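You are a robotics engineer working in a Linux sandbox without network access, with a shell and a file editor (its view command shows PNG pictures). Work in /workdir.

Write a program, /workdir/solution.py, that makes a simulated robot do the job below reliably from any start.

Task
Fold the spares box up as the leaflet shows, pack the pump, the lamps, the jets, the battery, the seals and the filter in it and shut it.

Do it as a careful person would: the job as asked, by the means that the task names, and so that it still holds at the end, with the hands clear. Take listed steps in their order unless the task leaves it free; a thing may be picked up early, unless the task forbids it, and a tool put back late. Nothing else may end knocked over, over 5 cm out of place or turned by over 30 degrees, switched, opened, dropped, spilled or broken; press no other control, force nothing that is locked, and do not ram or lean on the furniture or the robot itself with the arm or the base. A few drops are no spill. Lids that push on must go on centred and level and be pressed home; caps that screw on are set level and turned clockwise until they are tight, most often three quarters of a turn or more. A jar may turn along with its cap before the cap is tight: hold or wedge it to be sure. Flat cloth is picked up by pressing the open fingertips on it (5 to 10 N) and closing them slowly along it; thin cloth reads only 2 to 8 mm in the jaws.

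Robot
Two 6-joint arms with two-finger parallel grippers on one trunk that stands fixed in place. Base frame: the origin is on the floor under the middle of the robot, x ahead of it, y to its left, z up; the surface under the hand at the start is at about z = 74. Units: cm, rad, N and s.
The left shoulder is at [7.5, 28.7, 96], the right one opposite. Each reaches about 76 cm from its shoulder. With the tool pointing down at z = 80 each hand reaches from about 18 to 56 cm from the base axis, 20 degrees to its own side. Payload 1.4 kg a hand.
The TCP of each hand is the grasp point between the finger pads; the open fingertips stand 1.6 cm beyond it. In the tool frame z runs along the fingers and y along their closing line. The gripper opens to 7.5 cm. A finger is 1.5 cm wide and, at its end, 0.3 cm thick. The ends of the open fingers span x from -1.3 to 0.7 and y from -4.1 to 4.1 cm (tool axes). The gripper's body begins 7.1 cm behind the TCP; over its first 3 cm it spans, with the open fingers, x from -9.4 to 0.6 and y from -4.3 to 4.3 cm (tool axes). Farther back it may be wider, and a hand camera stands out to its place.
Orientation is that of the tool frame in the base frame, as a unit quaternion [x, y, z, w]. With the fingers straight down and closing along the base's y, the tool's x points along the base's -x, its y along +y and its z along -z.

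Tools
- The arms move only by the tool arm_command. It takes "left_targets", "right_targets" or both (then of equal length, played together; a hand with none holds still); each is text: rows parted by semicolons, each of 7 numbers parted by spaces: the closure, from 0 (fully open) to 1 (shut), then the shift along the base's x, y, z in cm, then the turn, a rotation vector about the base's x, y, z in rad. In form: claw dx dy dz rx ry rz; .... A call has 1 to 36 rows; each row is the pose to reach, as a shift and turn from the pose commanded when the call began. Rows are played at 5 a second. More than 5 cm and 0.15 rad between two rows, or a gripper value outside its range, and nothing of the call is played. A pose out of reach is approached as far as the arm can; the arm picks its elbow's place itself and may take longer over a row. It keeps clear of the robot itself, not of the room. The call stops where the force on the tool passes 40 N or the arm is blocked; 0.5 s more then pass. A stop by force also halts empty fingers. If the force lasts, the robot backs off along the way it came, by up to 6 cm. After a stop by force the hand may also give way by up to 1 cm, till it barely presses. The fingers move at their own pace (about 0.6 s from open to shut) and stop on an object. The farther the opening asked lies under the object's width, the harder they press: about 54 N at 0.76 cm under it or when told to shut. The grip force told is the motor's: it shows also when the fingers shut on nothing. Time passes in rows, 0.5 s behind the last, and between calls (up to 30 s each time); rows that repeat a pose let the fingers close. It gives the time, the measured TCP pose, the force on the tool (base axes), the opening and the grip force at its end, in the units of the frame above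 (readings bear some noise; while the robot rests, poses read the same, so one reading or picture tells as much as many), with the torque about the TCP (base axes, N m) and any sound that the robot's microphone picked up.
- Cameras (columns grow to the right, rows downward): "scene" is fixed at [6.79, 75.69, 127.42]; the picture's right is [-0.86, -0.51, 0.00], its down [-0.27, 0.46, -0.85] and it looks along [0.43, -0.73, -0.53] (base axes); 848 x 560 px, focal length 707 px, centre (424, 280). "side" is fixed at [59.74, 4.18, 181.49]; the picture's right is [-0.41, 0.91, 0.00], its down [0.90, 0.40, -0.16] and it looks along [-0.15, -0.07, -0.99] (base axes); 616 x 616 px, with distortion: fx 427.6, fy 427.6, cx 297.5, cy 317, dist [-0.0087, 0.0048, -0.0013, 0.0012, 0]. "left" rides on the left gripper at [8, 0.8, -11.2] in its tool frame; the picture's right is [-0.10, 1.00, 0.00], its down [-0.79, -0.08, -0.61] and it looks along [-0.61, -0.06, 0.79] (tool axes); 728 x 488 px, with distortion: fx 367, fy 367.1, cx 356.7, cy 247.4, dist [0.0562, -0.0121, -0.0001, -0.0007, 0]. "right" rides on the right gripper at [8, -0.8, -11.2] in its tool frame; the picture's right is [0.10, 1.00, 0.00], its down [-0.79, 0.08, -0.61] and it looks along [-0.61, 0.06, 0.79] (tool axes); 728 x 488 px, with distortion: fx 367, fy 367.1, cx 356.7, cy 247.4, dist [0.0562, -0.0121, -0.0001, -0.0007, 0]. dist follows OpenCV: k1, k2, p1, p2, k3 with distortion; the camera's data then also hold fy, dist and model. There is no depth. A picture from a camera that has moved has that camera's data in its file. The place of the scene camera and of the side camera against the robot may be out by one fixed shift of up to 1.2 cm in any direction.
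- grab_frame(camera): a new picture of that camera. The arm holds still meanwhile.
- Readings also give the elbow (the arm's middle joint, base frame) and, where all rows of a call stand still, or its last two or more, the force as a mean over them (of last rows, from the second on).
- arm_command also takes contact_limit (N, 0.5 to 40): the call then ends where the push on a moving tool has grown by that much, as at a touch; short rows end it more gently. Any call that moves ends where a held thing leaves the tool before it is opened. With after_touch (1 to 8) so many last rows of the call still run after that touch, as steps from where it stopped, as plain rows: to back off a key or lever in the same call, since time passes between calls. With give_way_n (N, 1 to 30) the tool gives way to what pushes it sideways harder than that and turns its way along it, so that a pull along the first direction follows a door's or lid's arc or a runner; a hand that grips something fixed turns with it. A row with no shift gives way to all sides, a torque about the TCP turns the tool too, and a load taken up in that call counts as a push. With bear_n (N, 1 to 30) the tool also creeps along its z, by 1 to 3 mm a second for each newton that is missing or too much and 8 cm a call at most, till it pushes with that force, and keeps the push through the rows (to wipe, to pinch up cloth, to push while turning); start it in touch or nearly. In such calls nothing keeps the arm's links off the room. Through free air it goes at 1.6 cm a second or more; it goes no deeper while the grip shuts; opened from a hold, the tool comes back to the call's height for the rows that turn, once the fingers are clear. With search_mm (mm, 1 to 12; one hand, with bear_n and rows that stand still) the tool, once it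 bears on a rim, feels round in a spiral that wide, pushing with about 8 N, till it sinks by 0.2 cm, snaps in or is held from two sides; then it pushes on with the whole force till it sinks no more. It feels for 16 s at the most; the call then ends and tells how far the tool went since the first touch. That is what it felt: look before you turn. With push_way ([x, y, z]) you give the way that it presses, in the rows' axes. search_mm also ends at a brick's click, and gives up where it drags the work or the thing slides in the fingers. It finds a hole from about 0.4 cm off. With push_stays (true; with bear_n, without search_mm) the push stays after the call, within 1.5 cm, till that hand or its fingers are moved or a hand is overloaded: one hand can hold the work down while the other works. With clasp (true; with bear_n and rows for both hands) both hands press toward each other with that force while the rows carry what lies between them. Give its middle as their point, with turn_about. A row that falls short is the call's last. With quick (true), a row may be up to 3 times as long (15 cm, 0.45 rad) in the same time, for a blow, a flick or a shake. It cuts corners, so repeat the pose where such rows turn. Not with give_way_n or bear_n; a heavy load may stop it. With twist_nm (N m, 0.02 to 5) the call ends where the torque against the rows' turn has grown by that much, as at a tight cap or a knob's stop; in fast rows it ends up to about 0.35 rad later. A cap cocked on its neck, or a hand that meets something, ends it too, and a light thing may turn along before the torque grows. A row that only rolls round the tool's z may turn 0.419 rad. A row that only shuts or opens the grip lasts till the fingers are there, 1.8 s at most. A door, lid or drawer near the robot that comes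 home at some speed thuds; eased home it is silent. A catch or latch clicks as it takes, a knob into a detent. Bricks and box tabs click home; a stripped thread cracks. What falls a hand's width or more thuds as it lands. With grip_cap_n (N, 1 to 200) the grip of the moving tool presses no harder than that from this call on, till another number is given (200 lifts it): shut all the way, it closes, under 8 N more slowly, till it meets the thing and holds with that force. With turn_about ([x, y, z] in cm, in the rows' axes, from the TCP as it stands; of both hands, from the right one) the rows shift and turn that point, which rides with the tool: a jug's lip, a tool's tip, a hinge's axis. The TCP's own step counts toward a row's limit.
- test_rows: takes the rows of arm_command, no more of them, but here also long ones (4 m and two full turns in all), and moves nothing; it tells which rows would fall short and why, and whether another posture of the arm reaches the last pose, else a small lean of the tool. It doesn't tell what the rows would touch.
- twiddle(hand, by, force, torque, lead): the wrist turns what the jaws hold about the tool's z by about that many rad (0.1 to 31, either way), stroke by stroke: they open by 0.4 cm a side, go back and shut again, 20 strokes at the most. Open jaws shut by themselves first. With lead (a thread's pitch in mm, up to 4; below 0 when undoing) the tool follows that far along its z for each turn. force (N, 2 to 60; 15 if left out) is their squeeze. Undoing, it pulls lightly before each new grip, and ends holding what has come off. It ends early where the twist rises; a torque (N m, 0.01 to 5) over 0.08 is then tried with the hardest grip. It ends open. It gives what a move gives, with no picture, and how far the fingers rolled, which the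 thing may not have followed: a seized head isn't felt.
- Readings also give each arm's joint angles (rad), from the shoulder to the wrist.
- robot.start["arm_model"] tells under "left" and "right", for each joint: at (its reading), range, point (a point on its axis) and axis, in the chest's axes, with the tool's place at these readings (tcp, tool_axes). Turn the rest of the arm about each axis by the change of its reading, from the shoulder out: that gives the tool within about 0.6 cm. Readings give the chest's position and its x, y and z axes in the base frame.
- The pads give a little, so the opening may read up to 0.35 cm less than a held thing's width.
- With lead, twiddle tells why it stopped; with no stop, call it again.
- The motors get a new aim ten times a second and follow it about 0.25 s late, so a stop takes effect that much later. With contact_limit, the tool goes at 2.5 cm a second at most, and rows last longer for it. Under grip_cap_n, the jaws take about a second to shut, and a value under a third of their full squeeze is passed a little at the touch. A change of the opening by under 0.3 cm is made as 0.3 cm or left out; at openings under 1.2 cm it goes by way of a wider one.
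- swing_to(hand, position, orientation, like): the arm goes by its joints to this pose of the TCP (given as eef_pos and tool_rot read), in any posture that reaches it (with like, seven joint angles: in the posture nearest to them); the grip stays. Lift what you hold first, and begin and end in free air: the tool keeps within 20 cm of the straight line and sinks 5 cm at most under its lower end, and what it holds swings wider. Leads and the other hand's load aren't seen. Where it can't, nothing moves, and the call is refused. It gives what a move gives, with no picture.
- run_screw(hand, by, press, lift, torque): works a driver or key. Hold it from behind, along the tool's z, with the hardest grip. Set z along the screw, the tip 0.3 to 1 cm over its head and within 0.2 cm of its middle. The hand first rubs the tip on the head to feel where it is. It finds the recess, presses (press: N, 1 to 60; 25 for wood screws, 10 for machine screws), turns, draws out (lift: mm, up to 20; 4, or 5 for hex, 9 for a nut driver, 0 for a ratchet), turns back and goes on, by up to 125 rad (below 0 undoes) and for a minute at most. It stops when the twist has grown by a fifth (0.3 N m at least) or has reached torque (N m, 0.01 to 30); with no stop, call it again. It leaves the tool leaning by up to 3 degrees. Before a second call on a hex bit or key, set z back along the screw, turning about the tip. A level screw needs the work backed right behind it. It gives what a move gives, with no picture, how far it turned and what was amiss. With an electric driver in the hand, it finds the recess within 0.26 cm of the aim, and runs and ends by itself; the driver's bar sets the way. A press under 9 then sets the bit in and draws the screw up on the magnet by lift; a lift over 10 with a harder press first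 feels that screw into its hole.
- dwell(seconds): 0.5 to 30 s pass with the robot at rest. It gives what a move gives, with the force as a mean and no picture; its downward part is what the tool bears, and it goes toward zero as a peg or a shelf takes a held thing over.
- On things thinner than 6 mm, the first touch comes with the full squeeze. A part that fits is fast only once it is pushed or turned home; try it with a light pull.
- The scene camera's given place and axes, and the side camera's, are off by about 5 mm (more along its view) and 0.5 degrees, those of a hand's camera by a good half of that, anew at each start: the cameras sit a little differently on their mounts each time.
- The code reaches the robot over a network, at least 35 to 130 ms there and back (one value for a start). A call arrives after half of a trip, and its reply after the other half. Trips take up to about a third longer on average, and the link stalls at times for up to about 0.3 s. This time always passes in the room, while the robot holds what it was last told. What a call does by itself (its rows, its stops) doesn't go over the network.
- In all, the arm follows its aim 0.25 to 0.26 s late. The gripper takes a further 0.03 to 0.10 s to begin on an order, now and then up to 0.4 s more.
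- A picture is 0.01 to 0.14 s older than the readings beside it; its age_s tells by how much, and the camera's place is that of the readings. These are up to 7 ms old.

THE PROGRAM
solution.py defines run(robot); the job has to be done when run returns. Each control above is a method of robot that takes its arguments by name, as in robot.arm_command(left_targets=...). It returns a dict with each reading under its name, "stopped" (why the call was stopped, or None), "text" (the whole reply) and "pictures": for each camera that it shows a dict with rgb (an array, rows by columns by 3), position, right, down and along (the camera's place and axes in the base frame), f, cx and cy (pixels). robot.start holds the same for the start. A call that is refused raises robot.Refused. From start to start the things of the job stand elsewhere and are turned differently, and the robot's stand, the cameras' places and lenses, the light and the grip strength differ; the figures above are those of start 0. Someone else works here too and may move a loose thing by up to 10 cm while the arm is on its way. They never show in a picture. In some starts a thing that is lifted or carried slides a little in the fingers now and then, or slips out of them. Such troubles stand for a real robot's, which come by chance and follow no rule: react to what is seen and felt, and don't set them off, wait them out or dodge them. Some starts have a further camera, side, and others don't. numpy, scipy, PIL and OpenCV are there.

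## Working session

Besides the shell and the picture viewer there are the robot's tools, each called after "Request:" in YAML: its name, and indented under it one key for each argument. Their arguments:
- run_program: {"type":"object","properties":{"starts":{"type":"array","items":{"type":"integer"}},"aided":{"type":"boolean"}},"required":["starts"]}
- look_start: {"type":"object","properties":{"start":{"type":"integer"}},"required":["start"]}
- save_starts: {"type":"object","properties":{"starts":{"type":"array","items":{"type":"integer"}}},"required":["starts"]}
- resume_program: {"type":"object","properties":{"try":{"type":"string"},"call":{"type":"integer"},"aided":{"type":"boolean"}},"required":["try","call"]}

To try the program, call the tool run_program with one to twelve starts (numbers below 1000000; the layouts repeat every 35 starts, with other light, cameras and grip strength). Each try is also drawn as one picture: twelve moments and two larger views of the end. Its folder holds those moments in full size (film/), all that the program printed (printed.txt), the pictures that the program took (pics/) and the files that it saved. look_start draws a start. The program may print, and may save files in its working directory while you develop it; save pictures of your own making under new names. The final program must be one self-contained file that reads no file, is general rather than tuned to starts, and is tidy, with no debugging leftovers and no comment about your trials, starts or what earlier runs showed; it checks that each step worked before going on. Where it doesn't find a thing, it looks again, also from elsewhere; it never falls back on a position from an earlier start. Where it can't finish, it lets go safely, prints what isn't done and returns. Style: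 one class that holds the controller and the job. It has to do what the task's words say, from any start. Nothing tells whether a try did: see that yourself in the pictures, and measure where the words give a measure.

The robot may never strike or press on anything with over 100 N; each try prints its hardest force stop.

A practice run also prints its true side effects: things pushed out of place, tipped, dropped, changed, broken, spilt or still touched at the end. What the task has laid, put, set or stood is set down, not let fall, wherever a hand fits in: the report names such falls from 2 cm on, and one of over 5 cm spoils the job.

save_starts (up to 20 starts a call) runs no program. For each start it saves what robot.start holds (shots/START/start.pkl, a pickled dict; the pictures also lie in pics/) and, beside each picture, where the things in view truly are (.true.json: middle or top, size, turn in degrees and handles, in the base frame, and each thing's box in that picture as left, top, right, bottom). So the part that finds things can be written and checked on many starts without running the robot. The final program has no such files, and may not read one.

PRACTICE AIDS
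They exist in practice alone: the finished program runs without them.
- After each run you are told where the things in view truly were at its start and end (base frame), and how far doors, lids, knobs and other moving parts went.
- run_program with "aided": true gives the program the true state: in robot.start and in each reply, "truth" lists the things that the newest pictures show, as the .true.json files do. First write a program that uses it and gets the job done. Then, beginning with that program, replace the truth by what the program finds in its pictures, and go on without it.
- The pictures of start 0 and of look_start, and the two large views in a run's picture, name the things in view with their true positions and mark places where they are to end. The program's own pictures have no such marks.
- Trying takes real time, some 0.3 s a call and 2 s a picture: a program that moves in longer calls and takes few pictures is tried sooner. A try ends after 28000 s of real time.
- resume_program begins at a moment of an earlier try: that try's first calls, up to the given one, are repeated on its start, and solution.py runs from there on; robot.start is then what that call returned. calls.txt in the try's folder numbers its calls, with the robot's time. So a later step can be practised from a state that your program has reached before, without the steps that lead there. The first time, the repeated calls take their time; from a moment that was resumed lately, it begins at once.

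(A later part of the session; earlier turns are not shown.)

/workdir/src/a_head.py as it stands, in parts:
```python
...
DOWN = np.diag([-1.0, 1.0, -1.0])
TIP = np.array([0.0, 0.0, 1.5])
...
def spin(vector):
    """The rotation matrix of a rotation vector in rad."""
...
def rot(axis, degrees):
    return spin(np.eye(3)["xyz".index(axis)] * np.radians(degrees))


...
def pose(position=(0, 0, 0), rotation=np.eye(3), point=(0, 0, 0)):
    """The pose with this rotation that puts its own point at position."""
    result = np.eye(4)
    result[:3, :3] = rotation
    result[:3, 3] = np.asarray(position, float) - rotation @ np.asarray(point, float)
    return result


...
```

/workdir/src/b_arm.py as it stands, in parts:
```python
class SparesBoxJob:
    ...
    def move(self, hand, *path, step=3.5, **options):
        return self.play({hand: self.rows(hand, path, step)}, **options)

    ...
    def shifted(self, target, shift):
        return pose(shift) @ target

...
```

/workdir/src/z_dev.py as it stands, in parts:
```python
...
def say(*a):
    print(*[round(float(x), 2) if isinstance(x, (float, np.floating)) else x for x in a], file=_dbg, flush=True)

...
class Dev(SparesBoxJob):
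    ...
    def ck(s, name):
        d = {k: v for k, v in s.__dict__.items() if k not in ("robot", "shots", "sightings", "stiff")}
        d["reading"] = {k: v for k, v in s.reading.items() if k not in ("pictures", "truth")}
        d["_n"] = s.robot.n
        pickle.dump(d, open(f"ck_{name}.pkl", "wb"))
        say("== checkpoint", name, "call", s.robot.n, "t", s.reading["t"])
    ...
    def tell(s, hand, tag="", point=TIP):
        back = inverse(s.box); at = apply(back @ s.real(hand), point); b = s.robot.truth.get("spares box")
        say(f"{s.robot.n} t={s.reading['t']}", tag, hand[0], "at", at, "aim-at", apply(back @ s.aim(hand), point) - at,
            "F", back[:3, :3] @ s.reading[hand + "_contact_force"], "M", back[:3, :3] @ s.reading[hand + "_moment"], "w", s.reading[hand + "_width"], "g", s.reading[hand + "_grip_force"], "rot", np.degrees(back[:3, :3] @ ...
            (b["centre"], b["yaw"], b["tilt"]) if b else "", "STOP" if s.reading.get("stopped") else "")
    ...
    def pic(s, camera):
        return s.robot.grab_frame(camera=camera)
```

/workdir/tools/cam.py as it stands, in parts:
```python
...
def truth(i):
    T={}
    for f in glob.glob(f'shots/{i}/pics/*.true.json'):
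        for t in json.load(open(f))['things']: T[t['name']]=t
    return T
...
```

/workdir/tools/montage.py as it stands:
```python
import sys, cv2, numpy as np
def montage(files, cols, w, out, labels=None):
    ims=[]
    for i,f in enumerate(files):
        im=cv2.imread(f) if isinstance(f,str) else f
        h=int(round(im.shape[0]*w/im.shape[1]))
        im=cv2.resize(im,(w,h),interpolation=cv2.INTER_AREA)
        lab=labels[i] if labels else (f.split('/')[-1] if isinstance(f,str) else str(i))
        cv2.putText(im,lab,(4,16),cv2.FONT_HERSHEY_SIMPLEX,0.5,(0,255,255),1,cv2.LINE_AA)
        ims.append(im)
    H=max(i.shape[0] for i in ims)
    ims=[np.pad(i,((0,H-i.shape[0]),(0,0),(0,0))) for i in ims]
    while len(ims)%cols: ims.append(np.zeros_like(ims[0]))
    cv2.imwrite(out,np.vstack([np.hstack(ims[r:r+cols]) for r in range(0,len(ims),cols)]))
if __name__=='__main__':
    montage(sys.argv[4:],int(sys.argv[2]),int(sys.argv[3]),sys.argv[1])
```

```bash
cd /workdir; cat src/c_see.py src/z_dev.py tools/build.py
```

```text
    # ---------------------------------------------------------------- pictures

    @staticmethod
    def camera_pose(picture):
        axes = np.array([picture["right"], picture["down"], picture["along"]], float).T
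        return pose(picture["position"], Rotation.from_matrix(axes).as_matrix())

    def view(self, camera, picture=None):
        """A new picture, with the camera's true pose and a mask of what the robot doesn't hide."""
        if picture is None:
            picture = self.robot.grab_frame(camera=camera)["pictures"][camera]
        rgb = np.asarray(picture["rgb"], np.float32)
        smooth = gaussian_filter(rgb, (0.7, 0.7, 0))
        view = {"camera": camera, "rgb": rgb, "fx": picture["f"], "fy": picture.get("fy", picture["f"]),
                "cx": picture["cx"], "cy": picture["cy"], "dist": picture.get("dist", np.zeros(5)),
                "warm": smooth[..., 0] - smooth[..., 2], "light": smooth.mean(2),
                "tint": np.log((smooth[..., 0] + 6) / (smooth[..., 2] + 6)), "told": self.camera_pose(picture)}
        if camera in HANDS:
            view["joints"] = self.solve(camera, view["told"] @ inverse(self.mount[camera]), self.joints(camera))[0]
        self.place(view)
        view["clear"] = self.unhidden(view)
        return view

    def place(self, view):
        camera = view["camera"]
        if camera in HANDS:
            view["pose"] = self.real(camera, view["joints"]) @ self.mount[camera] @ self.lens_error[camera]
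        else:
            view["pose"] = view["told"] @ self.lens_error[camera]

    def unhidden(self, view):
        lumps = [cuboid((-6, 16.6), (-41, 41), (84, 92))]
        for hand in HANDS:
            own = hand == view["camera"]
            joints = view["joints"] if own else self.joints(hand)
            parts = gripper_parts(self.reading[hand + "_width"])
            lumps += [apply(self.real(hand, joints), part) for part in (parts[:-1] if own else parts)]
            _, points, axes = self.forward(hand, joints)
            links = [*points[:5], points[4] + 6 * axes[4] * (1 if hand == "right" else -1)]
            ball = cuboid((-3, 3), (-3, 3), (-3, 3))
            lumps += [np.vstack([a + ball, b + ball]) for a, b in zip(links, links[1:]) if not own]
        hidden = np.zeros(view["light"].shape, np.uint8)
        for lump in lumps:
            points = (lump[:, None, None] + np.linspace(0, 1, 5)[:, None] * (lump[None] - lump[:, None])[:, :, None])
            points = points.reshape(-1, 3)
            points = points[apply(inverse(view["pose"]), points)[:, 2] > 1.0]
            if len(points) > 2:
                pixels = np.clip(project(view, points), -3000, 3000).astype(np.int32)
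                cv2.fillConvexPoly(hidden, cv2.convexHull(pixels), 1)
        hidden = cv2.dilate(hidden, np.ones((11, 11) if view["camera"] in HANDS else (5, 5)))
        return (hidden == 0).astype(np.float32)

    def fit_fingers(self, view):
        """Set a hand camera's place right by the outline of its open fingers."""
        hand = view["camera"]
        half = self.reading[hand + "_width"] / 2
        points, normals = [], []
        for s in (1, -1):
            for z in np.linspace(-4.9, 1.0, 24):
                thick = np.interp(z, (-5.3, -1.2, 0.0, 1.2), (2.45, 0.82, 0.56, 0.33))
                points.append((0.6, s * (half + thick), z))
                normals.append((0, s, 0.4 if z < -1.2 else 0.2))
            points += [(0.3, s * (half + 0.12), 1.58)] * 4
            normals += [(0.7, 0, 0.7)] * 4
        points, normals = np.array(points), np.array(normals)
        level = np.log(view["light"] + 10)

        def seen(step, places):
            return project({**view, "pose": self.mount[hand] @ about(np.zeros(3), step)}, places)

        step, spread = np.zeros(6), np.array([0.2, 0.2, 0.2, 0.004, 0.004, 0.004])
        for reach in (24, 14, 7, 4):
            pixels = seen(step, points)
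            outward = seen(step, points + 0.05 * normals) - pixels
            outward /= np.linalg.norm(outward, axis=1)[:, None]
            offsets = np.arange(-reach - 2, reach + 2.1, 0.5)
            line = pixels[:, None] + offsets[:, None] * outward[:, None]
            values = sample(view["light"], line)
            found, _ = peak(values[:, 4:] - values[:, :-4], offsets[2:-2])
            targets = pixels + found[:, None] * outward
            good = sample(level, targets + 3 * outward) - sample(level, targets - 3 * outward) > 0.4
            step = least_squares(lambda x: np.r_[((seen(x, points) - targets) * outward).sum(1)[good] / (reach / 4),
                                                 x / spread], step, loss="soft_l1", x_scale=spread).x
        self.lens_error[hand] = about(np.zeros(3), step)
        return good.sum()

    # ---------------------------------------------------------------- the box in pictures

    def covered(self, frames, eye, points, margin):
        """For each point: whether card lies before it, and whether its ray meets card at all."""
        before, met = np.zeros(len(points), bool), np.zeros(len(points), bool)
        for name, frame in frames.items():
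            back = inverse(frame)
            start, ends = apply(back, eye), apply(back, points)
            rise = ends[:, 2] - start[2]
            share = (CARD / 2 - start[2]) / np.where(abs(rise) < 1e-9, 1e-9, rise)
            hit = within(PANELS[name][3], start + share[:, None] * (ends - start), margin) & (share > 0)
            met |= hit
            before |= hit & ((1 - share) * np.linalg.norm(ends - start, axis=1) > 0.25)
        return before, met

    def outline(self, view, box, folds):
        """The edges of the box that this view should show."""
        frames = panel_frames(box, folds)
        stack = np.array(list(frames.values()))[EDGES[:, 0].astype(int)]
        eye = view["pose"][:3, 3]
        middle = np.einsum("nij,nj->ni", stack[:, :3], np.c_[EDGES[:, 1:3], np.tile((CARD / 2, 1), (len(EDGES), 1))])
        outward = np.einsum("nij,nj->ni", stack[:, :3, :2], EDGES[:, 3:5])
        rays = (eye - middle) / np.linalg.norm(eye - middle, axis=1)[:, None]
        facing = (rays * stack[:, :3, 2]).sum(1)
        crease = EDGES[:, 5].astype(int)
        bend = np.where(crease >= 0, np.array([folds[name] for name in CREASES])[crease], 0.0)
        points = middle + (np.sign(facing) * CARD / 2)[:, None] * stack[:, :3, 2]
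        points -= (np.sign(facing) * CARD / 2 * np.tan(np.radians(np.clip(bend, 0, 100) / 2)))[:, None] * outward
        pixels = project(view, points)
        along = project(view, points + 0.05 * np.cross(outward, stack[:, :3, 2])) - pixels
        normals = np.c_[along[:, 1], -along[:, 0]] / (np.linalg.norm(along, axis=1)[:, None] + 1e-9)
        normals *= np.sign((normals * (project(view, points + 0.05 * outward) - pixels)).sum(1))[:, None]
        keep = (abs(facing) > 0.13) & ((crease < 0) | (bend > 35)) & (sample(view["clear"], pixels) > 0.99)
        keep &= apply(inverse(view["pose"]), points)[:, 2] > 3
        keep[keep] = ~self.covered(frames, eye, points[keep], 0.1)[0]
        sideways = outward - (outward * rays).sum(1)[:, None] * rays
        beside = points + 0.55 * sideways / np.linalg.norm(sideways, axis=1)[:, None]
        free = ~self.covered(frames, eye, beside[keep], 0.0)[1] | (crease[keep] == -2)
        return {"panel": EDGES[keep, 0].astype(int), "local": np.einsum("nji,nj->ni", stack[keep, :3, :3], points[keep] - stack[keep, :3, 3]),
                "pixels": pixels[keep], "normals": normals[keep], "free": free, "cut": crease[keep] < 0,
                "slot": crease[keep] == -2}

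    def edge_strength(self, view, edges, reach):
        """How much each place along the edges' normals looks like the end of a card face."""
        offsets = np.arange(-reach - 3, reach + 3.1, 0.5)
        line = edges["pixels"][:, None] + offsets[:, None] * edges["normals"][:, None]
        warm, light, tint, clear = (sample(view[key], line) for key in ("warm", "light", "tint", "clear"))
        inner, outer = slice(4, -8), slice(8, -4)
        drop = (warm[:, inner] - warm[:, outer]) / (np.maximum(warm[:, :-12], 0) + 15)
        change = (light[:, inner] - light[:, outer]) / (light[:, :-12] + 15)
        shade = np.where(edges["cut"][:, None], np.maximum(change, -0.7 * change), abs(change))
        strength = np.where(edges["free"][:, None], drop, 2 * shade)
        strength *= (tint[:, :-12] > 0.22) & (clear[:, :-12] > 0.99) & (clear[:, 12:] > 0.99)
        return strength, offsets[6:-6]

    def fit_box(self, views, box, folds, box_spread, fold_spread, view_spread, reaches=(24, 14, 8, 5, 3)):
        """Fit the box's pose, its creases and the views' poses to the edges in the pictures.

        The spreads tell how far each may be off. Returns the box, the folds, the information
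        matrix of all unknowns and the share of the expected edges that were found."""
        size = 6 + len(CREASES)
        spread = np.r_[box_spread, np.radians([fold_spread.get(name, 1.0) for name in CREASES]),
                       np.concatenate([view_spread(view) for view in views])]
        carries = np.zeros((len(PANELS), len(CREASES)), bool)
        for index, name in enumerate(PANELS):
            while name != "floor":
                carries[index, CREASES.index(name)] = True
                name = PANELS[name][0]
        total, folds = np.zeros(len(spread)), dict(folds)
        for reach in reaches:
            found = []
            for view in views:
                edges = self.outline(view, box, folds)
                near = reach if view["camera"] in HANDS else max(2, round(reach / 3))
                strength, offsets = self.edge_strength(view, edges, near)
                offset, height = peak(np.minimum(strength, 0.6 + 0.1 * strength) * (1 - 0.3 * (offsets / near) ** 2), offsets)
                edges["targets"] = edges["pixels"] + offset[:, None] * edges["normals"]
                edges["trust"] = np.where(edges["free"], 1.0 * (height > 0.2), 0.35 * (height > 0.13))
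                edges["trust"] *= ~edges["slot"] | (reach <= 5)
                edges["scale"] = max(0.6, near / 5)
                found.append(edges)
            for _ in range(3):
                frames = panel_frames(box, folds)
                stack = np.array(list(frames.values()))
                pivots = np.array([apply(frames[name], (*PANELS[name][1], CARD / 2)) for name in CREASES])
                axes = np.array([frames[name][:3, :2] @ PANELS[name][2] for name in CREASES])
                normal, pull, hits, expected = np.diag(spread ** -2.0), total / spread ** 2, 0, 1
                for k, (view, edges) in enumerate(zip(views, found)):
                    frame = stack[edges["panel"]]
                    points = np.einsum("nij,nj->ni", frame[:, :3, :3], edges["local"]) + frame[:, :3, 3]
                    pixels = project(view, points)
                    miss = ((pixels - edges["targets"]) * edges["normals"]).sum(1)
                    grade = np.stack([((project(view, points + 0.01 * axis) - pixels) * edges["normals"]).sum(1) / 0.01
                                      for axis in np.eye(3)], 1)
                    slope = np.zeros((len(points), len(spread)))
                    slope[:, :6] = np.c_[grade, np.cross(points - box[:3, 3], grade)]
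                    slope[:, 6:size] = (np.cross(axes, points[:, None] - pivots) * grade[:, None]).sum(2) * carries[edges["panel"]]
                    slope[:, size + 6 * k:size + 6 * k + 6] = -np.c_[grade, np.cross(points - self.pivot(view), grade)]
                    weight = edges["trust"] / (1 + (miss / edges["scale"]) ** 2) / (2.5 * edges["scale"]) ** 2
                    normal += slope.T @ (slope * weight[:, None])
                    pull += slope.T @ (weight * miss)
                    hits += (edges["free"] & (edges["trust"] > 0) & (abs(miss) < 1.5)).sum()
                    expected += edges["free"].sum()
                step = -np.linalg.solve(normal, pull)
                total += step
                box = about(box[:3, 3], step[:6]) @ box
                folds = {name: folds[name] + np.degrees(step[6 + k]) for k, name in enumerate(CREASES)}
                for k, view in enumerate(views):
                    view["pose"] = about(self.pivot(view), step[size + 6 * k:size + 6 * k + 6]) @ view["pose"]
        return {"box": box, "folds": folds, "information": normal, "share": hits / expected, "hits": hits}

    def pivot(self, view):
        """The point about which a view's pose is least sure to turn: a hand's TCP, or the camera."""
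        if view["camera"] in HANDS:
            return (view["pose"] @ inverse(self.mount[view["camera"]]))[:3, 3]
        return view["pose"][:3, 3]

    # ---------------------------------------------------------------- finding the blank, calibration

    def top_view(self, view, key, grid):
        pixels = project(view, grid)
        seen = (sample(view["clear"], pixels) > 0.99) & (apply(inverse(view["pose"]), grid)[..., 2] > 1)
        return sample(view[key], pixels), seen

    def find_blank(self, views):
        """The flat blank's rough pose: its shape is slid and turned over the card-coloured places."""
        cell = 0.75
        xs, ys = np.arange(-15, 105, cell), np.arange(-75, 75, cell)
        grid = np.stack([*np.meshgrid(xs, ys, indexing="ij"), np.full((len(xs), len(ys)), TABLE + CARD)], -1)
        votes = np.zeros(grid.shape[:2], np.float32)
        for view in views:
            tint, seen = self.top_view(view, "tint", grid)
            votes += seen * np.clip((tint - 0.27) / 0.12, -1, 1) * (tint < 0.95)
        span = np.arange(-49, 50) * cell
        local = np.stack([*np.meshgrid(span, span, indexing="ij"), np.zeros((99, 99))], -1)
        best = (-np.inf, None)
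        for yaw in range(0, 360, 3):
            points = local @ rot("z", yaw)
            shape = np.any([within(panel[3], points, 0.2) for panel in PANELS.values()], 0).astype(np.float32)
            scores = cv2.matchTemplate(votes, shape, cv2.TM_CCORR)
            i, j = np.unravel_index(scores.argmax(), scores.shape)
            if scores[i, j] / shape.sum() > best[0]:
                best = (scores[i, j] / shape.sum(), pose((xs[i + 49], ys[j + 49], TABLE), rot("z", yaw)))
        return best[1] if best[0] > 0.35 else None

    def locate_view(self, view, box, spread):
        """A view's pose against the flat blank, with its information matrix."""
        view = dict(view)
        fit = self.fit_box([view], box, self.folds, np.full(6, 1e-5), dict.fromkeys(CREASES, 0.01),
                           lambda _: spread, reaches=(60, 45, 30, 20, 12, 7, 4, 3, 3))
        if fit["share"] < 0.55 or fit["hits"] < 50:
            return None
        return {**view, "in box": inverse(box) @ view["pose"], "information": fit["information"][-6:, -6:]}

    def calibrate(self, sightings):
        """Find the arms' and the fixed cameras' errors, and the blank's pose, from views of the blank."""
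        spread = np.r_[5, 5, 0.2, np.tile(np.r_[np.full(6, 0.03), 0.02, 0.02, 0.03], 2),
                       np.tile([0.9, 0.9, 0.9, 0.008, 0.008, 0.008], len(self.fixed))]
        first = self.box
        for hand in HANDS:
            self.drift[hand] = np.eye(4)
        roots = []
        for view in sightings:
            play = np.r_[np.full(3, 0.12), np.full(3, 0.004)] if view["camera"] in HANDS else np.full(6, 1e-4)
            roots.append(np.linalg.cholesky(np.linalg.inv(np.linalg.inv(view["information"]) + np.diag(play ** 2))).T)

        def residuals(x):
            self.box = about(first[:3, 3], np.r_[x[:2], 0, 0, 0, x[2]]) @ first
            for k, hand in enumerate(HANDS):
                self.arm_error[hand] = x[3 + 9 * k:12 + 9 * k]
            for k, camera in enumerate(self.fixed):
                self.lens_error[camera] = about(np.zeros(3), x[21 + 6 * k:27 + 6 * k])
            result = [x / spread]
            for view, root in zip(sightings, roots):
                self.place(view)
                measured = {**view, "pose": self.box @ view["in box"]}
                result.append(root @ np.r_[self.pivot(measured) - self.pivot(view), gap(measured["pose"], view["pose"])[3:]])
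            return np.concatenate(result)

        best = least_squares(residuals, np.zeros(len(spread)), x_scale=spread, loss="soft_l1", f_scale=2.0, max_nfev=12)
        return residuals(best.x)[len(spread):].reshape(-1, 6)

# ======================================================================= development only
import pickle, base64, zlib, time, traceback
np.set_printoptions(precision=2, suppress=True, linewidth=200)
_dbg = open("dbg.txt", "w")
def say(*a):
    print(*[round(float(x), 2) if isinstance(x, (float, np.floating)) else x for x in a], file=_dbg, flush=True)

SHORT = {"right side": "S+", "left side": "S-", "right front ear": "F+", "left front ear": "F-", "right back ear": "B+",
         "left back ear": "B-", "front wall": "fr", "wall top": "top", "inner wall": "in", "back wall": "bk", "lid": "lid",
         "lid flap": "flap", "right lid wing": "W+", "left lid wing": "W-"}

class Spy:
    def __init__(s, robot, n=0):
        s._r, s.n, s.start, s.Refused = robot, n, robot.start, robot.Refused
        s.truth = {t["name"]: t for t in robot.start.get("truth", [])}
        s.fresh = set(s.truth)
    def __getattr__(s, name):
        f = getattr(s._r, name)
        def call(**kw):
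            s.n += 1
            try:
                r = f(**kw)
            except s.Refused as e:
                say("REFUSED", name, e); raise
            s.truth.update({t["name"]: t for t in r.get("truth", [])})
            s.fresh = {t["name"] for t in r.get("truth", [])}
            for l in r["text"].split("\n"):
                if any(w in l for w in ("sound", "click", "hear", "thud", "short")): say("   !", s.n, l[:200])
            if r.get("stopped") and "contact_limit" not in kw: say("   ! stopped", s.n, r["stopped"][:150])
            return r
        return call

class Dev(SparesBoxJob):
    def __init__(s, robot, state=None):
        if state is None:
            super().__init__(Spy(robot))
        else:
            d = pickle.loads(zlib.decompress(base64.b64decode(state)))
            s.robot = Spy(robot, d.pop("_n")); s.push = {hand: np.zeros(6) for hand in HANDS}; s.__dict__.update(d)
        s.shots = []; s.stiff = []
    def ck(s, name):
        d = {k: v for k, v in s.__dict__.items() if k not in ("robot", "shots", "sightings", "stiff")}
        d["reading"] = {k: v for k, v in s.reading.items() if k not in ("pictures", "truth")}
        d["_n"] = s.robot.n
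        pickle.dump(d, open(f"ck_{name}.pkl", "wb"))
        say("== checkpoint", name, "call", s.robot.n, "t", s.reading["t"])
    def angles(s):
        return " ".join(f"{SHORT[k[11:]]}{'' if k in s.robot.fresh else '?'}={t['now']:.0f}" for k, t in s.robot.truth.items() if "now" in t and abs(t["now"]) > 0.5)
    def tell(s, hand, tag="", point=TIP):
        back = inverse(s.box); at = apply(back @ s.real(hand), point); b = s.robot.truth.get("spares box")
        say(f"{s.robot.n} t={s.reading['t']}", tag, hand[0], "at", at, "aim-at", apply(back @ s.aim(hand), point) - at,
            "F", back[:3, :3] @ s.reading[hand + "_contact_force"], "M", back[:3, :3] @ s.reading[hand + "_moment"], "w", s.reading[hand + "_width"], "g", s.reading[hand + "_grip_force"], "rot", np.degrees(back[:3, :3] @ gap(s.real(hand), s.aim(hand))[3:]).round(1), "|", s.angles(), "|",
            (b["centre"], b["yaw"], b["tilt"]) if b else "", "STOP" if s.reading.get("stopped") else "")
    def play(s, rows, **o):
        r = super().play(rows, **o)
        for h in HANDS:
            q = s.joints(h)
            s.stiff.append((h, s.solve(h, s.command[h], q)[0], q, s.reading[h + "_contact_force"], s.reading[h + "_moment"], s.forward(h, q), r))
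        return r
    def pic(s, camera):
        return s.robot.grab_frame(camera=camera)
"""build.py [exp.py [ck.pkl]] : no args -> the final program"""
import sys,glob,base64,zlib,pickle
parts=sorted(glob.glob('src/[a-h]_*.py'))
txt=''.join(open(f).read() for f in parts)
if len(sys.argv)>1:
    txt+=open('src/z_dev.py').read()
    st=None
    if len(sys.argv)>2:
        raw=open(sys.argv[2],'rb').read();st=base64.b64encode(zlib.compress(raw)).decode();print('resume at call',pickle.loads(raw)['_n'])
    txt+='\nSTATE = %r\n'%st+open(sys.argv[1]).read()
    txt+='''
def run(robot):
    s = Exp(robot, STATE)
    try:
        s.exp()
    except Exception:
        say(traceback.format_exc()); print(traceback.format_exc()[-400:])
    pickle.dump(s.stiff, open('stiff.pkl', 'wb'))
    if s.shots: pickle.dump(s.shots, open("shots.pkl", "wb"))
'''
else:
    txt+='\n\ndef run(robot):\n    SparesBoxJob(robot).run()\n'
open('solution.py','w').write(txt);compile(txt,'solution.py','exec');print(len(txt.split('\n')),'lines')
```

```bash
cd /workdir; cat exp/x1.py exp/x4.py exp/x5.py; ls runs; ls start0/pics; ls shots/0 shots/0/*
```

```text
class Exp(Dev):
    def exp(s):
        start=s.robot.start
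        V=[s.view(c,start['pictures'][c]) for c in start['pictures']]
        s.box=s.find_blank(V);say(s.box[:3,3],heading(s.box))
        S=[]
        def add(v,spread=np.array([1.5,1.5,1.5,.06,.06,.06])):
            a=s.locate_view(v,s.box,spread)
            say(v['camera'],a is not None)
            if a:S.append(a)
        for v in V: add(v)
        c=s.box[:3,3].copy()
        for h,m in (('right',1),('left',-1)):
            o='left' if h=='right' else 'right'
            s.move(o,pose((30,m*38,96),DOWN))
            for p,R in [((0,-8,18),DOWN),((0,-8,12),rot('z',m*40)@DOWN),((2,-2,9),rot('z',m*90)@DOWN),((8,-5,8),rot('z',m*80)@rot('y',-25)@DOWN),((-3,-3,9),rot('z',m*50)@rot('y',-25)@DOWN),((0,-18,8),rot('z',m*90)@DOWN),((-2,-5,9),DOWN)]:
                T=pose(c+np.array(p)*(1,m,1),R)
                if not s.reaches(h,T): say('skip',p);continue
                s.move(h,T);v=s.view(h);s.shots.append((v['rgb'].astype(np.uint8),{k:x for k,x in v.items() if k not in('rgb','warm','light','tint','clear')},{k:x for k,x in s.reading.items() if k!='pictures'}));add(v)
            say(s.calibrate(S).std(1))
        s.move('left',pose((30,30,92),DOWN))
        say(s.box[:3,3],heading(s.box),{h:np.degrees(s.arm_error[h]) for h in HANDS})
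        s.ck('cal')
        B=s.box
        RL=rot('z',-70)@rot('y',-30)@DOWN
        s.move('left',1,B@pose((-2,8,12),RL,TIP),B@pose((0,5,2),RL,TIP));s.tell('left')
        s.move('left',B@pose((0,5,-1),RL,TIP),step=0.5,contact_limit=3);s.tell('left','touch')
        s.move('left',s.shifted(s.aim('left'),(0,0,-2)),step=0.5);s.tell('left','press')
        s.ck('held')
        h='right';Y=-4
        RR=rot('y',8)@rot('z',90)@rot('y',-25)@DOWN
        pt=(0,-3.75,1.5)
        P=lambda *p:B@pose(p,RR,pt)
        s.move(h,P(14,Y-8,12),P(16.8,Y,3));s.tell(h,'',pt);s.pic(h);s.pic('scene')
        s.move(h,P(16.8,Y,-1),step=0.5,contact_limit=2);s.tell(h,'touch',pt)
        z=apply(inverse(B)@s.real(h),pt)[2]-0.2
        for x in [16,15.5,15,14.5,14]:
            s.move(h,P(x,Y,z),step=0.3);s.tell(h,'in',pt)
        s.pic(h)
        for a in [5,10,15,20,30,45,60,75,90,100,110,120]:
            r=4.0;t=np.radians(a)
            s.move(h,P(10.15+r*np.cos(t),Y,z+r*np.sin(t)*1.1),step=0.3);s.tell(h,'a%d'%a,pt)
            if a in(20,90,120): s.pic(h);s.tell(h,'pic',pt)
        s.move(h,P(13,Y,4),P(14,Y,9),step=1);s.tell(h,'off',pt);s.pic(h);s.pic('scene');s.tell(h,'',pt)
        s.reading=s.robot.dwell(seconds=10);s.pic(h);s.tell(h,'',pt)
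class Exp(Dev):
    def pry(s,h,c,u,L,R0,angles,P=20,N=8,Tf=lambda a:1):
        B=s.box;u=np.array([*u,0.]);c=np.array([*c,0.3]);ax=np.cross(u,(0,0,1))
        sg=np.sign(R0[:,1]@u)
        inner=c+u*(L+0.5-7.5)
        def W(a,P,T,w):
            R=spin(ax*np.radians(a-2.3))@R0
            T_=B@pose(inner,R,(0.3,-sg*w/2,1.55))
            d=T_[:3,:3]@(0,-sg*w/2,0)
            return T_,np.r_[0,0,T-P,np.cross(d,(0,0,-P))+np.cross(-d,(0,0,T))]
        pt=lambda w:(0.3,sg*w/2,1.55)
        s.move(h,0,s.shifted(W(0,0,0,7.5)[0],(0,0,7)),s.shifted(W(0,0,0,7.5)[0],(0,0,2)));s.tell(h,'',pt(7.5))
        s.move(h,s.shifted(W(0,0,0,7.5)[0],(0,0,-.6)),W(0,P/2,-4,7.5),step=0.7);s.tell(h,'touch',pt(7.5))
        s.move(h,0.6,W(0,P,-2,7.2),step=0.7,grip_cap_n=N);s.pic(h);s.tell(h,'press',pt(s.reading[h+'_width']))
        for a in angles:
            w=s.reading[h+'_width']
            if w<4: raise Unfinished('slipped')
            s.move(h,W(a,P,Tf(a),w),step=1,grip_cap_n=min(26,N+0.8*a));s.tell(h,'up%d'%a,pt(w))
        s.pic(h)
        s.move(h,0,W(a,0,0,w));s.tell(h,'open',pt(7.5))
        s.move(h,s.shifted(s.aim(h),(0,0,6)));s.pic(h);s.tell(h,'off',pt(7.5))
    def exp(s):
        h='right';B=s.box
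        for t in (0,4,8,12):
            if s.reaches(h,B@pose((12,-5,7),rot('z',90)@rot('y',-t)@DOWN,TIP)): break
        say('tilt',t)
        s.pry(h,(10.15,-5),(1,0),5.3,rot('z',90)@rot('y',-t)@DOWN,range(4,29,4),P=27,N=13,Tf=lambda a:min(5,1+a/4))
        s.move(h,B@pose((12,-14,9),rot('z',90)@rot('y',-20)@DOWN,TIP))
        RL=rot('z',-70)@rot('y',-30)@DOWN
        s.move('left',1,B@pose((-2,8,12),RL,TIP),B@pose((0,6,2),RL,TIP))
        s.move('left',B@pose((0,6,0.2),RL,TIP),(B@pose((0,6,0.5),RL,TIP),(0,0,-15)),step=1);s.tell('left','press')
        RR=rot('y',10)@rot('z',90)@rot('y',-20)@DOWN;Y=-5
        pt=(0.5,-3.75,1.5)
        P=lambda *p:B@pose(p,RR,pt)
        s.move(h,P(16.2,Y,4),P(16.2,Y,0),step=1.5);s.tell(h,'down',pt)
        def arc(a,r=4.0): t=np.radians(a);return P(10.15+r*np.cos(t)+0.15*np.sin(t),Y,0.15+r*np.sin(t)-0.15*np.cos(t))
        s.move(h,P(14.5,Y,0),step=.7);s.tell(h,'in',pt)
        s.move(h,P(13.5,Y,0.2),step=.7);s.tell(h,'in',pt)
        s.ck('under')
        for a in (15,30,45,60):
            s.move(h,arc(a,3.3),step=1);s.tell(h,'a%d'%a,pt)
        for top in (75,90,110,130,150):
            s.move(h,*[arc(a) for a in range(60,top+1,5)],step=1);s.tell(h,'top%d'%top,pt);s.pic(h)
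            s.move(h,*[arc(a) for a in range(top,29,-10)],step=1.5);s.tell(h,'back',pt)
        s.reading=s.robot.dwell(seconds=10);s.tell(h)
class Exp(Dev):
    def pry(s,h,c,u,L,R0,groups,P=22,N=8,Tf=lambda a:min(5,1+a/4),T0=-4,pos=None,step=1):
        say('---',c,groups,P,N,pos)
        B=s.box;u=np.array([*u,0.]);c=np.array([*c,0.3]);ax=np.cross(u,(0,0,1))
        sg=np.sign(R0[:,1]@u)
        inner=c+u*(L+0.5-7.5)
        def W(a,P,T,w):
            R=spin(ax*np.radians(a-2.3))@R0
            T_=B@pose(inner,R,(0.0,-sg*w/2,1.55))
            d=T_[:3,:3]@(0,-sg*w/2,0)
            return T_,np.r_[0,0,T-P,np.cross(d,(0,0,-P))+np.cross(-d,(0,0,T))]
        pt=lambda w:(0.0,sg*w/2,1.55)
        s.move(h,0,s.shifted(W(0,0,0,7.5)[0],(0,0,2)))
        s.move(h,s.shifted(W(0,0,0,7.5)[0],(0,0,-.6)),W(0,P+T0,T0,7.5),step=1)
        s.move(h,0.6,W(0,P+T0,T0,7.0),step=0.7,grip_cap_n=N);s.tell(h,'press',pt(s.reading[h+'_width']))
        if pos:
            s.move(h,1-(s.reading[h+'_width']-pos)/7.5,grip_cap_n=200);s.tell(h,'pos',pt(s.reading[h+'_width']))
        for g in groups:
            w=s.reading[h+'_width']
            if w<4.5: break
            s.move(h,*[W(a,P,Tf(a),w) for a in g],step=step);a=g[-1];s.tell(h,'up%d'%a,pt(w))
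        s.move(h,0,W(a,0,0,w),s.shifted(W(a,0,0,w)[0],(0,0,2)));s.pic(h);s.tell(h,'open',pt(7.5))
        f=[t['now'] for k,t in s.robot.truth.items() if k.endswith('right side')][0]
        if f>1:
            T=B@pose((14,-3,0),R0,TIP);s.move(h,1,s.shifted(T,(0,0,4)),s.shifted(T,(0,0,-1)),s.shifted(T,(0,0,4)),0);s.tell(h,'flat')
    def exp(s):
        h='right';A=(h,(10.15,-5),(1,0),5.3)
        s.move(h,s.box@pose((12,-5,7),rot('z',90)@DOWN,TIP));s.pic(h)
        s.pry(*A,rot('z',90)@DOWN,[[0,24]],N=14,step=3)
        s.pry(*A,rot('z',90)@DOWN,[[0,4],[8],[12],[16],[20],[24]],N=12,pos=0.3)
        s.pry(*A,rot('z',90)@rot('y',-10)@DOWN,[[0,4],[8],[12],[16],[20],[24]],N=14)
        s.pry(*A,rot('z',90)@rot('y',4)@DOWN,[[0,4],[8],[12],[16],[20],[24]],N=14)
003_start0
004_start16
005_start0
006_start16
007_start1
008_start1
009_start10
010_start10
011_start10
012_start10
013_start10
014_start10
015_start10
016_start10
017_start10
018_start10
019_start10
020_start10
021_start10
022_start10
023_start10
000_left.json
000_left.png
000_right.json
000_right.png
000_scene.json
000_scene.png
000_side.json
000_side.png
shots/0/start.pkl

shots/0:
pics
start.pkl

shots/0/pics:
000_left.json
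000_left.png
000_left.true.json
000_right.json
000_right.png
000_right.true.json
000_scene.json
000_scene.png
000_scene.true.json
000_side.json
000_side.png
000_side.true.json
```

View /workdir/start0/pics/000_scene.png

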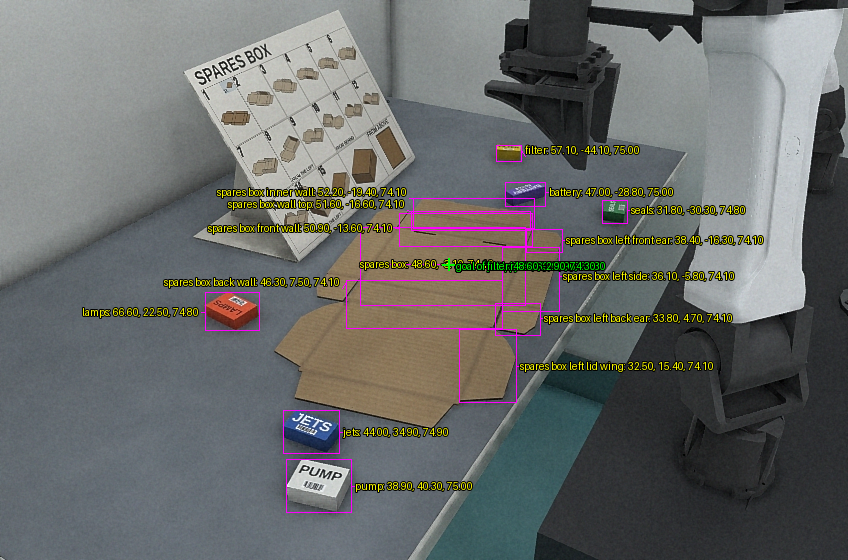

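```bash
cd /workdir
ls -t tmp | head -50; ls pics | head; ls old
```

```text
m.png
a.png
cs.pkl
b.png
m2.png
m1.png
base0.py
base1.py
e1.py
e2.py
```

```bash
cd /workdir; ls runs/003_start0 runs/003_start0/pics runs/004_start16/pics runs/005_start0/pics| head -80; cat shots/0/pics/000_scene.true.json | head -c 3000
```

```text
runs/003_start0:
calls.txt
film
film.png
pics
printed.txt
solution.py

runs/003_start0/pics:
000_left.json
000_left.png
000_right.json
000_right.png
000_scene.json
000_scene.png
000_side.json
000_side.png
003_right.json
003_right.png
005_right.json
005_right.png
007_right.json
007_right.png
009_right.json
009_right.png
011_right.json
011_right.png
014_right.json
014_right.png
016_right.json
016_right.png
018_right.json
018_right.png

runs/004_start16/pics:
000_left.json
000_left.png
000_right.json
000_right.png
000_scene.json
000_scene.png
000_side.json
000_side.png
002_right.json
002_right.png

runs/005_start0/pics:
000_left.json
000_left.png
000_right.json
000_right.png
000_scene.json
000_scene.png
000_side.json
000_side.png
002_right.json
002_right.png
{"time_s": 0.0, "things": [{"name": "spares box", "centre": [48.6, -3.1, 74.1], "size": [20.3, 16.3, 0.3], "yaw": 12.0, "tilt": 0, "foot_top_z": [74.0, 74.3], "box": [360, 227, 525, 305]}, {"name": "pump", "centre": [38.9, 40.3, 75.0], "size": [5.0, 3.6, 2.0], "yaw": -166.0, "tilt": 0, "foot_top_z": [74.0, 76.0], "box": [286, 459, 351, 512]}, {"name": "spares box inside", "top": [48.6, -2.9, 74.3], "size": [17.6, 12.6], "yaw": 12.0}, {"name": "lamps", "centre": [66.6, 22.5, 74.8], "size": [5.6, 4.0, 1.7], "yaw": -5.0, "tilt": 0, "foot_top_z": [74.0, 75.7], "box": [205, 292, 259, 330]}, {"name": "jets", "centre": [44.0, 34.9, 74.9], "size": [5.2, 2.6, 1.8], "yaw": -174.0, "tilt": 0, "foot_top_z":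 [74.0, 75.8], "box": [283, 410, 339, 453]}, {"name": "battery", "centre": [47.0, -28.8, 75.0], "size": [7.0, 2.2, 2.0], "yaw": 62.0, "tilt": 0, "foot_top_z": [74.0, 76.0], "box": [505, 182, 545, 206]}, {"name": "seals", "centre": [31.8, -30.3, 74.8], "size": [4.4, 3.4, 1.7], "yaw": -78.0, "tilt": 0, "foot_top_z": [74.0, 75.7], "box": [602, 200, 627, 223]}, {"name": "filter", "centre": [57.1, -44.1, 75.0], "size": [4.6, 2.4, 2.1], "yaw": -160.0, "tilt": 0, "foot_top_z": [74.0, 76.1], "box": [496, 145, 521, 161]}, {"name": "spares box left front ear", "centre": [38.4, -16.3, 74.1], "handles": [[39.9, -18.3, 74.1]], "moves": "turns", "axis": [-0.98, -0.21, 0.0], "pivot": [37.7, -13.5, 74.1], "now": -0.0, "shut_open": [90.0, 0.0], "box": [526, 229, 562, 252]}, {"name": "spares box left side", "centre": [36.1, -5.8, 74.1], "moves": "turns", "axis": [-0.21, 0.98, 0.0], "pivot": [38.7, -5.2, 74.1], "now": 0.0, "shut_open": [90.0, 0.0], "box": [502, 247, 559, 311]}, {"name": "spares box front wall", "centre": [50.9, -13.6, 74.1], "moves": "turns", "axis": [-0.98, -0.21, 0.0], "pivot": [50.4, -11.0, 74.1], "now": -0.0, "shut_open": [90.0, 0.0], "box": [399, 213, 532, 246]}, {"name": "spares box wall top", "centre": [51.6, -16.6, 74.1], "moves": "turns", "axis": [-0.98, -0.21, 0.0], "pivot": [51.5, -16.2, 74.1], "now": -0.0, "shut_open": [90.0, 0.0], "box": [411, 211, 530, 230]}, {"name": "spares box inner wall", "centre": [52.2, -19.4, 74.1], "handles": [[52.6, -21.2, 74.1]], "moves": "turns", "axis": [-0.98, -0.21, 0.0], "pivot": [51.6, -16.9, 74.1], "now": -0.0, "shut_open": [90.0, 0.0], "box": [413, 198, 534, 228]}, {"name": "spares box left back ear", "centre": [33.8, 4.7, 74.1], "handles": [[34.3, 7.1, 74.1]], "moves": "turns", "axis": [0.98, 0.21, 0.0], "pivot": [34.3, 1.8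, 74.1], "now": 0.0, "shut_open": [90.0, 0.0], "box": [495, 303, 540, 335]}, {"name": "spares box left lid wing", "centre": [32.5, 15.4, 74.1], "handles": [[30.6, 16.2, 74.1]], "moves": "turns", "axis": [-0.21, 0.98, 0.0], "pivot": [34.6, 15.5, 74.1], "now": 0.0, "shut_open": [90.0, 0.0], "box": [459, 329, 516, 402]}, {"name": "spares box back wall", "centre": [46.3, 7.5, 74.1], "moves": "turns", "axis": [0.98, 0.21, 0.0], "pivot": [46.9, 4.9, 74.1], "now": -0.0, "shut_open": [90.0, 0.0], "
```

```bash
cd /workdir; python3 tools/montage.py tmp/m.png 4 400 runs/003_start0/pics/0{03,05,07,09,11,14,16,18}_right.png runs/004_start16/pics/002_right.png runs/005_start0/pics/002_right.png
```

```text
(no output)
```

View /workdir/tmp/m.png

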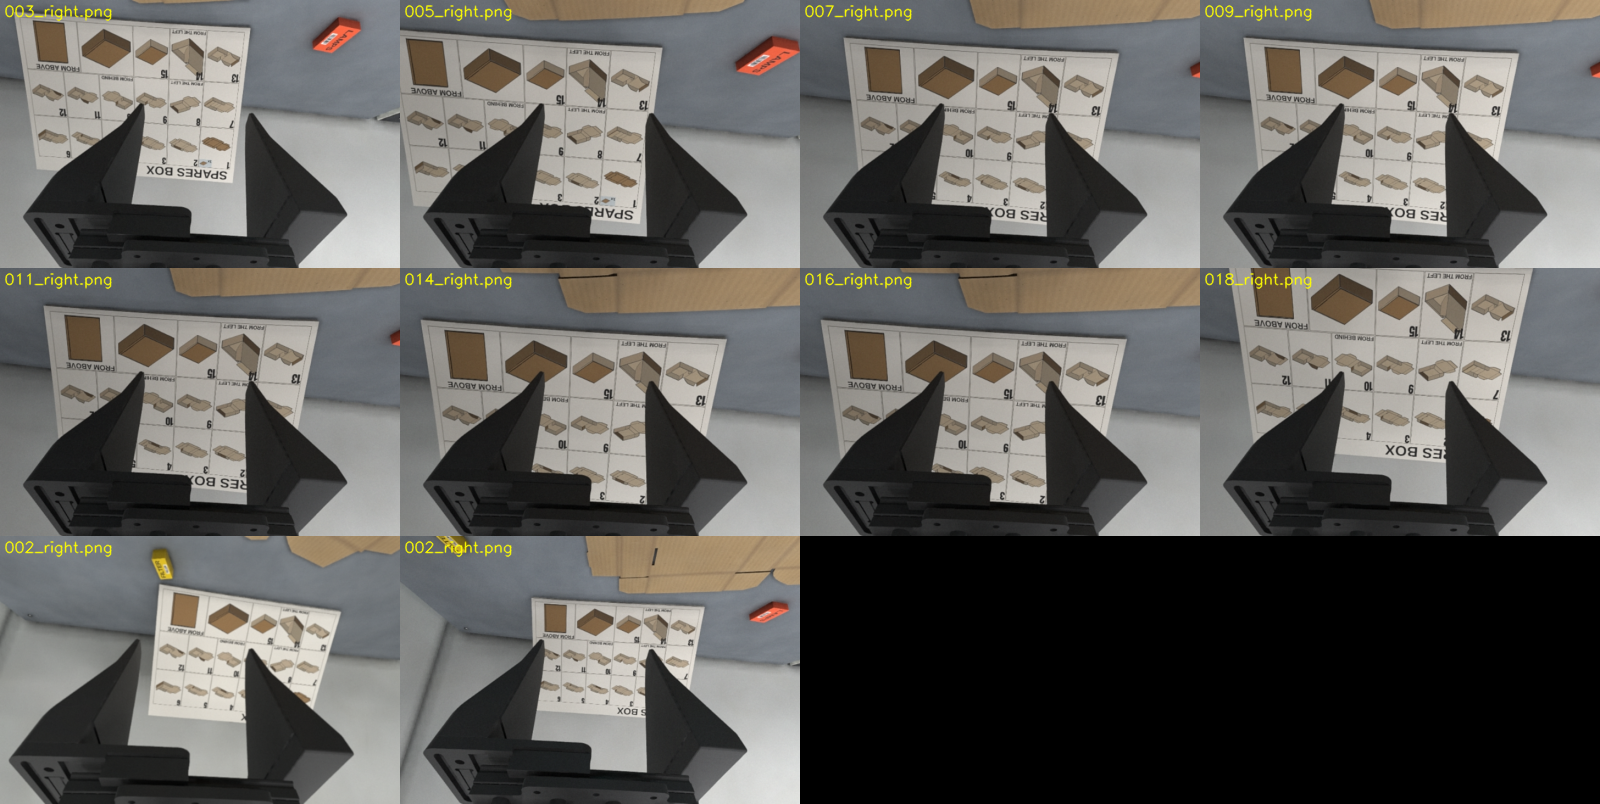

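```bash
cd /workdir; cat > exp/x6.py <<'EOF'
class Exp(Dev):
    def pry(s,h,c,u,L,R0,groups,P=22,N=8,Tf=lambda a:min(5,1+a/4),T0=-4,pos=None,step=1):
        say('---',c,groups,P,N,pos)
        B=s.box;u=np.array([*u,0.]);c=np.array([*c,0.3]);ax=np.cross(u,(0,0,1))
        sg=np.sign(R0[:,1]@u)
        inner=c+u*(L+0.5-7.5)
        def W(a,P,T,w):
            R=spin(ax*np.radians(a-2.3))@R0
            T_=B@pose(inner,R,(0.0,-sg*w/2,1.55))
            d=T_[:3,:3]@(0,-sg*w/2,0)
            return T_,np.r_[0,0,T-P,np.cross(d,(0,0,-P))+np.cross(-d,(0,0,T))]
        pt=lambda w:(0.0,sg*w/2,1.55)
        s.move(h,0,s.shifted(W(0,0,0,7.5)[0],(0,0,2)))
        s.move(h,s.shifted(W(0,0,0,7.5)[0],(0,0,-.6)),W(0,P+T0,T0,7.5),step=1)
        s.move(h,0.6,W(0,P+T0,T0,7.0),step=0.7,grip_cap_n=N);s.tell(h,'press',pt(s.reading[h+'_width']))
        if pos:
            s.move(h,1-(s.reading[h+'_width']-pos)/7.5,grip_cap_n=200);s.tell(h,'pos',pt(s.reading[h+'_width']))
        for g in groups:
            w=s.reading[h+'_width']
            if w<4.5: break
            s.move(h,*[W(a,P,Tf(a),w) for a in g],step=step);a=g[-1];s.tell(h,'up%d'%a,pt(w))
        s.move(h,0,W(a,0,0,w),s.shifted(W(a,0,0,w)[0],(0,0,2)));s.pic(h);s.tell(h,'open',pt(7.5))
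        return [t['now'] for k,t in s.robot.truth.items() if k.endswith('right side')][0]
    def exp(s):
        h='right';A=(h,(10.15,-5),(1,0),5.3);B=s.box
        s.move(h,s.box@pose((12,-5,7),rot('z',90)@DOWN,TIP));s.pic(h)
        for k in range(4):
            if s.pry(*A,rot('z',90)@DOWN,[[0,16],[24],[34]],N=12,pos=0.3,step=3)>8: break
        s.move(h,B@pose((12,-14,9),rot('z',90)@rot('y',-20)@DOWN,TIP))
        RL=rot('z',-70)@rot('y',-30)@DOWN
        s.move('left',1,B@pose((-2,8,12),RL,TIP),B@pose((0,6,2),RL,TIP))
        s.move('left',B@pose((0,6,0.2),RL,TIP),(B@pose((0,6,0.5),RL,TIP),(0,0,-15)),step=1);s.tell('left','press')
        s.ck('pried')
        RR=rot('y',10)@rot('z',90)@rot('y',-20)@DOWN;Y=-5
        pt=(0.5,-3.75,1.5)
        P=lambda *p:B@pose(p,RR,pt)
        s.move(h,P(16.2,Y,4),P(16.2,Y,0),step=1.5);s.tell(h,'down',pt)
        def arc(a,r=4.0): t=np.radians(a);return P(10.15+r*np.cos(t)+0.15*np.sin(t),Y,0.15+r*np.sin(t)-0.15*np.cos(t))
        s.move(h,P(14.5,Y,0),step=.7);s.tell(h,'in',pt)
        s.move(h,P(13.5,Y,0.2),step=.7);s.tell(h,'in',pt)
        for a in (15,30,45,60):
            s.move(h,arc(a,3.3),step=1);s.tell(h,'a%d'%a,pt)
        for top in (75,90,110,130,150):
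            s.move(h,*[arc(a) for a in range(60,top+1,5)],step=1);s.pic(h);s.tell(h,'top%d'%top,pt)
            s.move(h,*[arc(a) for a in range(top,29,-10)],step=1.5);s.pic(h);s.tell(h,'back',pt)
        s.reading=s.robot.dwell(seconds=10);s.pic(h);s.tell(h)
EOF
python3 tools/build.py exp/x6.py runs/010_start10/ck_cal.pkl
```

```text
resume at call 31
767 lines
```

Request:
resume_program:
  try: "runs/010_start10"
  call: 31
  aided: true

```text
start 10: the program ran to its end; ended at 148 s after 70 calls; force stops 1, the hardest at 40 N; side effects: spares box is still touched; picture: runs/024_start10/film.png
truly, at the start (base frame, cm): spares box middle [34.9, 1.3, 74.1], turned -9.0 degrees; pump middle [64.8, 42.1, 75.0], turned -92.0 degrees; spares box inside top [34.9, 1.5, 74.3], turned -9.0 degrees; lamps middle [21.8, 36.0, 74.8], turned 100.0 degrees; jets middle [48.6, 41.2, 74.9], turned -56.0 degrees; battery middle [47.7, -23.5, 75.0], turned -49.0 degrees; seals middle [22.6, -26.4, 74.8], turned 124.0 degrees; filter middle [32.2, -39.1, 75.0], turned -131.0 degrees; spares box left back ear middle [23.9, 13.9, 74.1], turned to 0.0 degrees (shut 90.0, open 0.0); spares box back wall middle [36.5, 12.0, 74.1], turned to -0.0 degrees (shut 90.0, open 0.0); spares box left lid wing middle [26.5, 24.3, 74.1], turned to 0.0 degrees (shut 90.0, open 0.0); spares box lid middle [38.1, 22.2, 74.1], turned to 0.0 degrees (shut 90.0, open 0.0); spares box left side middle [22.2, 3.3, 74.1], turned to 0.0 degrees (shut 90.0, open 0.0); spares box lid flap middle [39.6, 32.0, 74.1], turned to 0.0 degrees (shut 90.0, open 0.0); spares box right back ear middle [49.2, 10.0, 74.1], turned to 0.0 degrees (shut 90.0, open 0.0); spares box right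 lid wing middle [49.7, 20.8, 74.1], turned to 0.0 degrees (shut 90.0, open 0.0)
truly, at the end (base frame, cm): spares box middle [34.6, 1.3, 74.1], turned -9.0 degrees; pump middle [64.8, 42.1, 75.0], turned -92.0 degrees; spares box inside top [34.6, 1.5, 74.3], turned -9.0 degrees; lamps middle [21.8, 36.0, 74.8], turned 100.0 degrees; jets middle [48.6, 41.2, 74.9], turned -56.0 degrees; battery middle [47.7, -23.5, 75.0], turned -49.0 degrees; seals middle [22.6, -26.4, 74.8], turned 124.0 degrees; filter middle [32.2, -39.1, 75.0], turned -131.0 degrees; spares box back wall middle [36.4, 12.0, 74.1], turned to 0.1 degrees (shut 90.0, open 0.0); spares box right side middle [46.7, -0.7, 75.8], turned to 39.0 degrees (shut 90.0, open 0.0); spares box right front ear middle [44.9, -11.3, 75.8], turned to 0.0 degrees (shut 90.0, open 0.0); spares box right back ear middle [48.4, 9.9, 75.8], turned to -0.0 degrees (shut 90.0, open 0.0); spares box front wall middle [32.9, -9.4, 74.2], turned to 0.1 degrees (shut 90.0, open 0.0); spares box left back ear middle [23.7, 14.0, 74.2], turned to 0.2 degrees (shut 90.0, open 0.0); spares box lid middle [38.0, 22.2, 74.2], turned to -0.1 degrees (shut 90.0, open 0.0); spares box wall top middle [32.4, -12.3, 74.2], turned to -0.0 degrees (shut 90.0, open 0.0)
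truly, parts that move: spares box left back ear turns from 90 (shut) to 0 (open) degrees: 0 at the start, 0 to 0.2 on the way, 0.2 at the end; spares box back wall turns from 90 (shut) to 0 (open) degrees: -0 at the start, -0 to 0.2 on the way, 0.1 at the end; spares box left lid wing turns from 90 (shut) to 0 (open) degrees: 0 at the start, 0 to 0 on the way, -0 at the end; spares box lid turns from 90 (shut) to 0 (open) degrees: 0 at the start, -0.1 to 0 on the way, -0.1 at the end; spares box left side turns from 90 (shut) to 0 (open) degrees: 0 at the start, 0 to 0 on the way, 0 at the end; spares box lid flap turns from 90 (shut) to 0 (open) degrees: 0 at the start, 0 to 0 on the way, 0 at the end; spares box right back ear turns from 90 (shut) to 0 (open) degrees: 0 at the start, 0 to 0 on the way, -0 at the end; spares box right lid wing turns from 90 (shut) to 0 (open) degrees: 0 at the start, 0 to 0 on the way, 0 at the end
```

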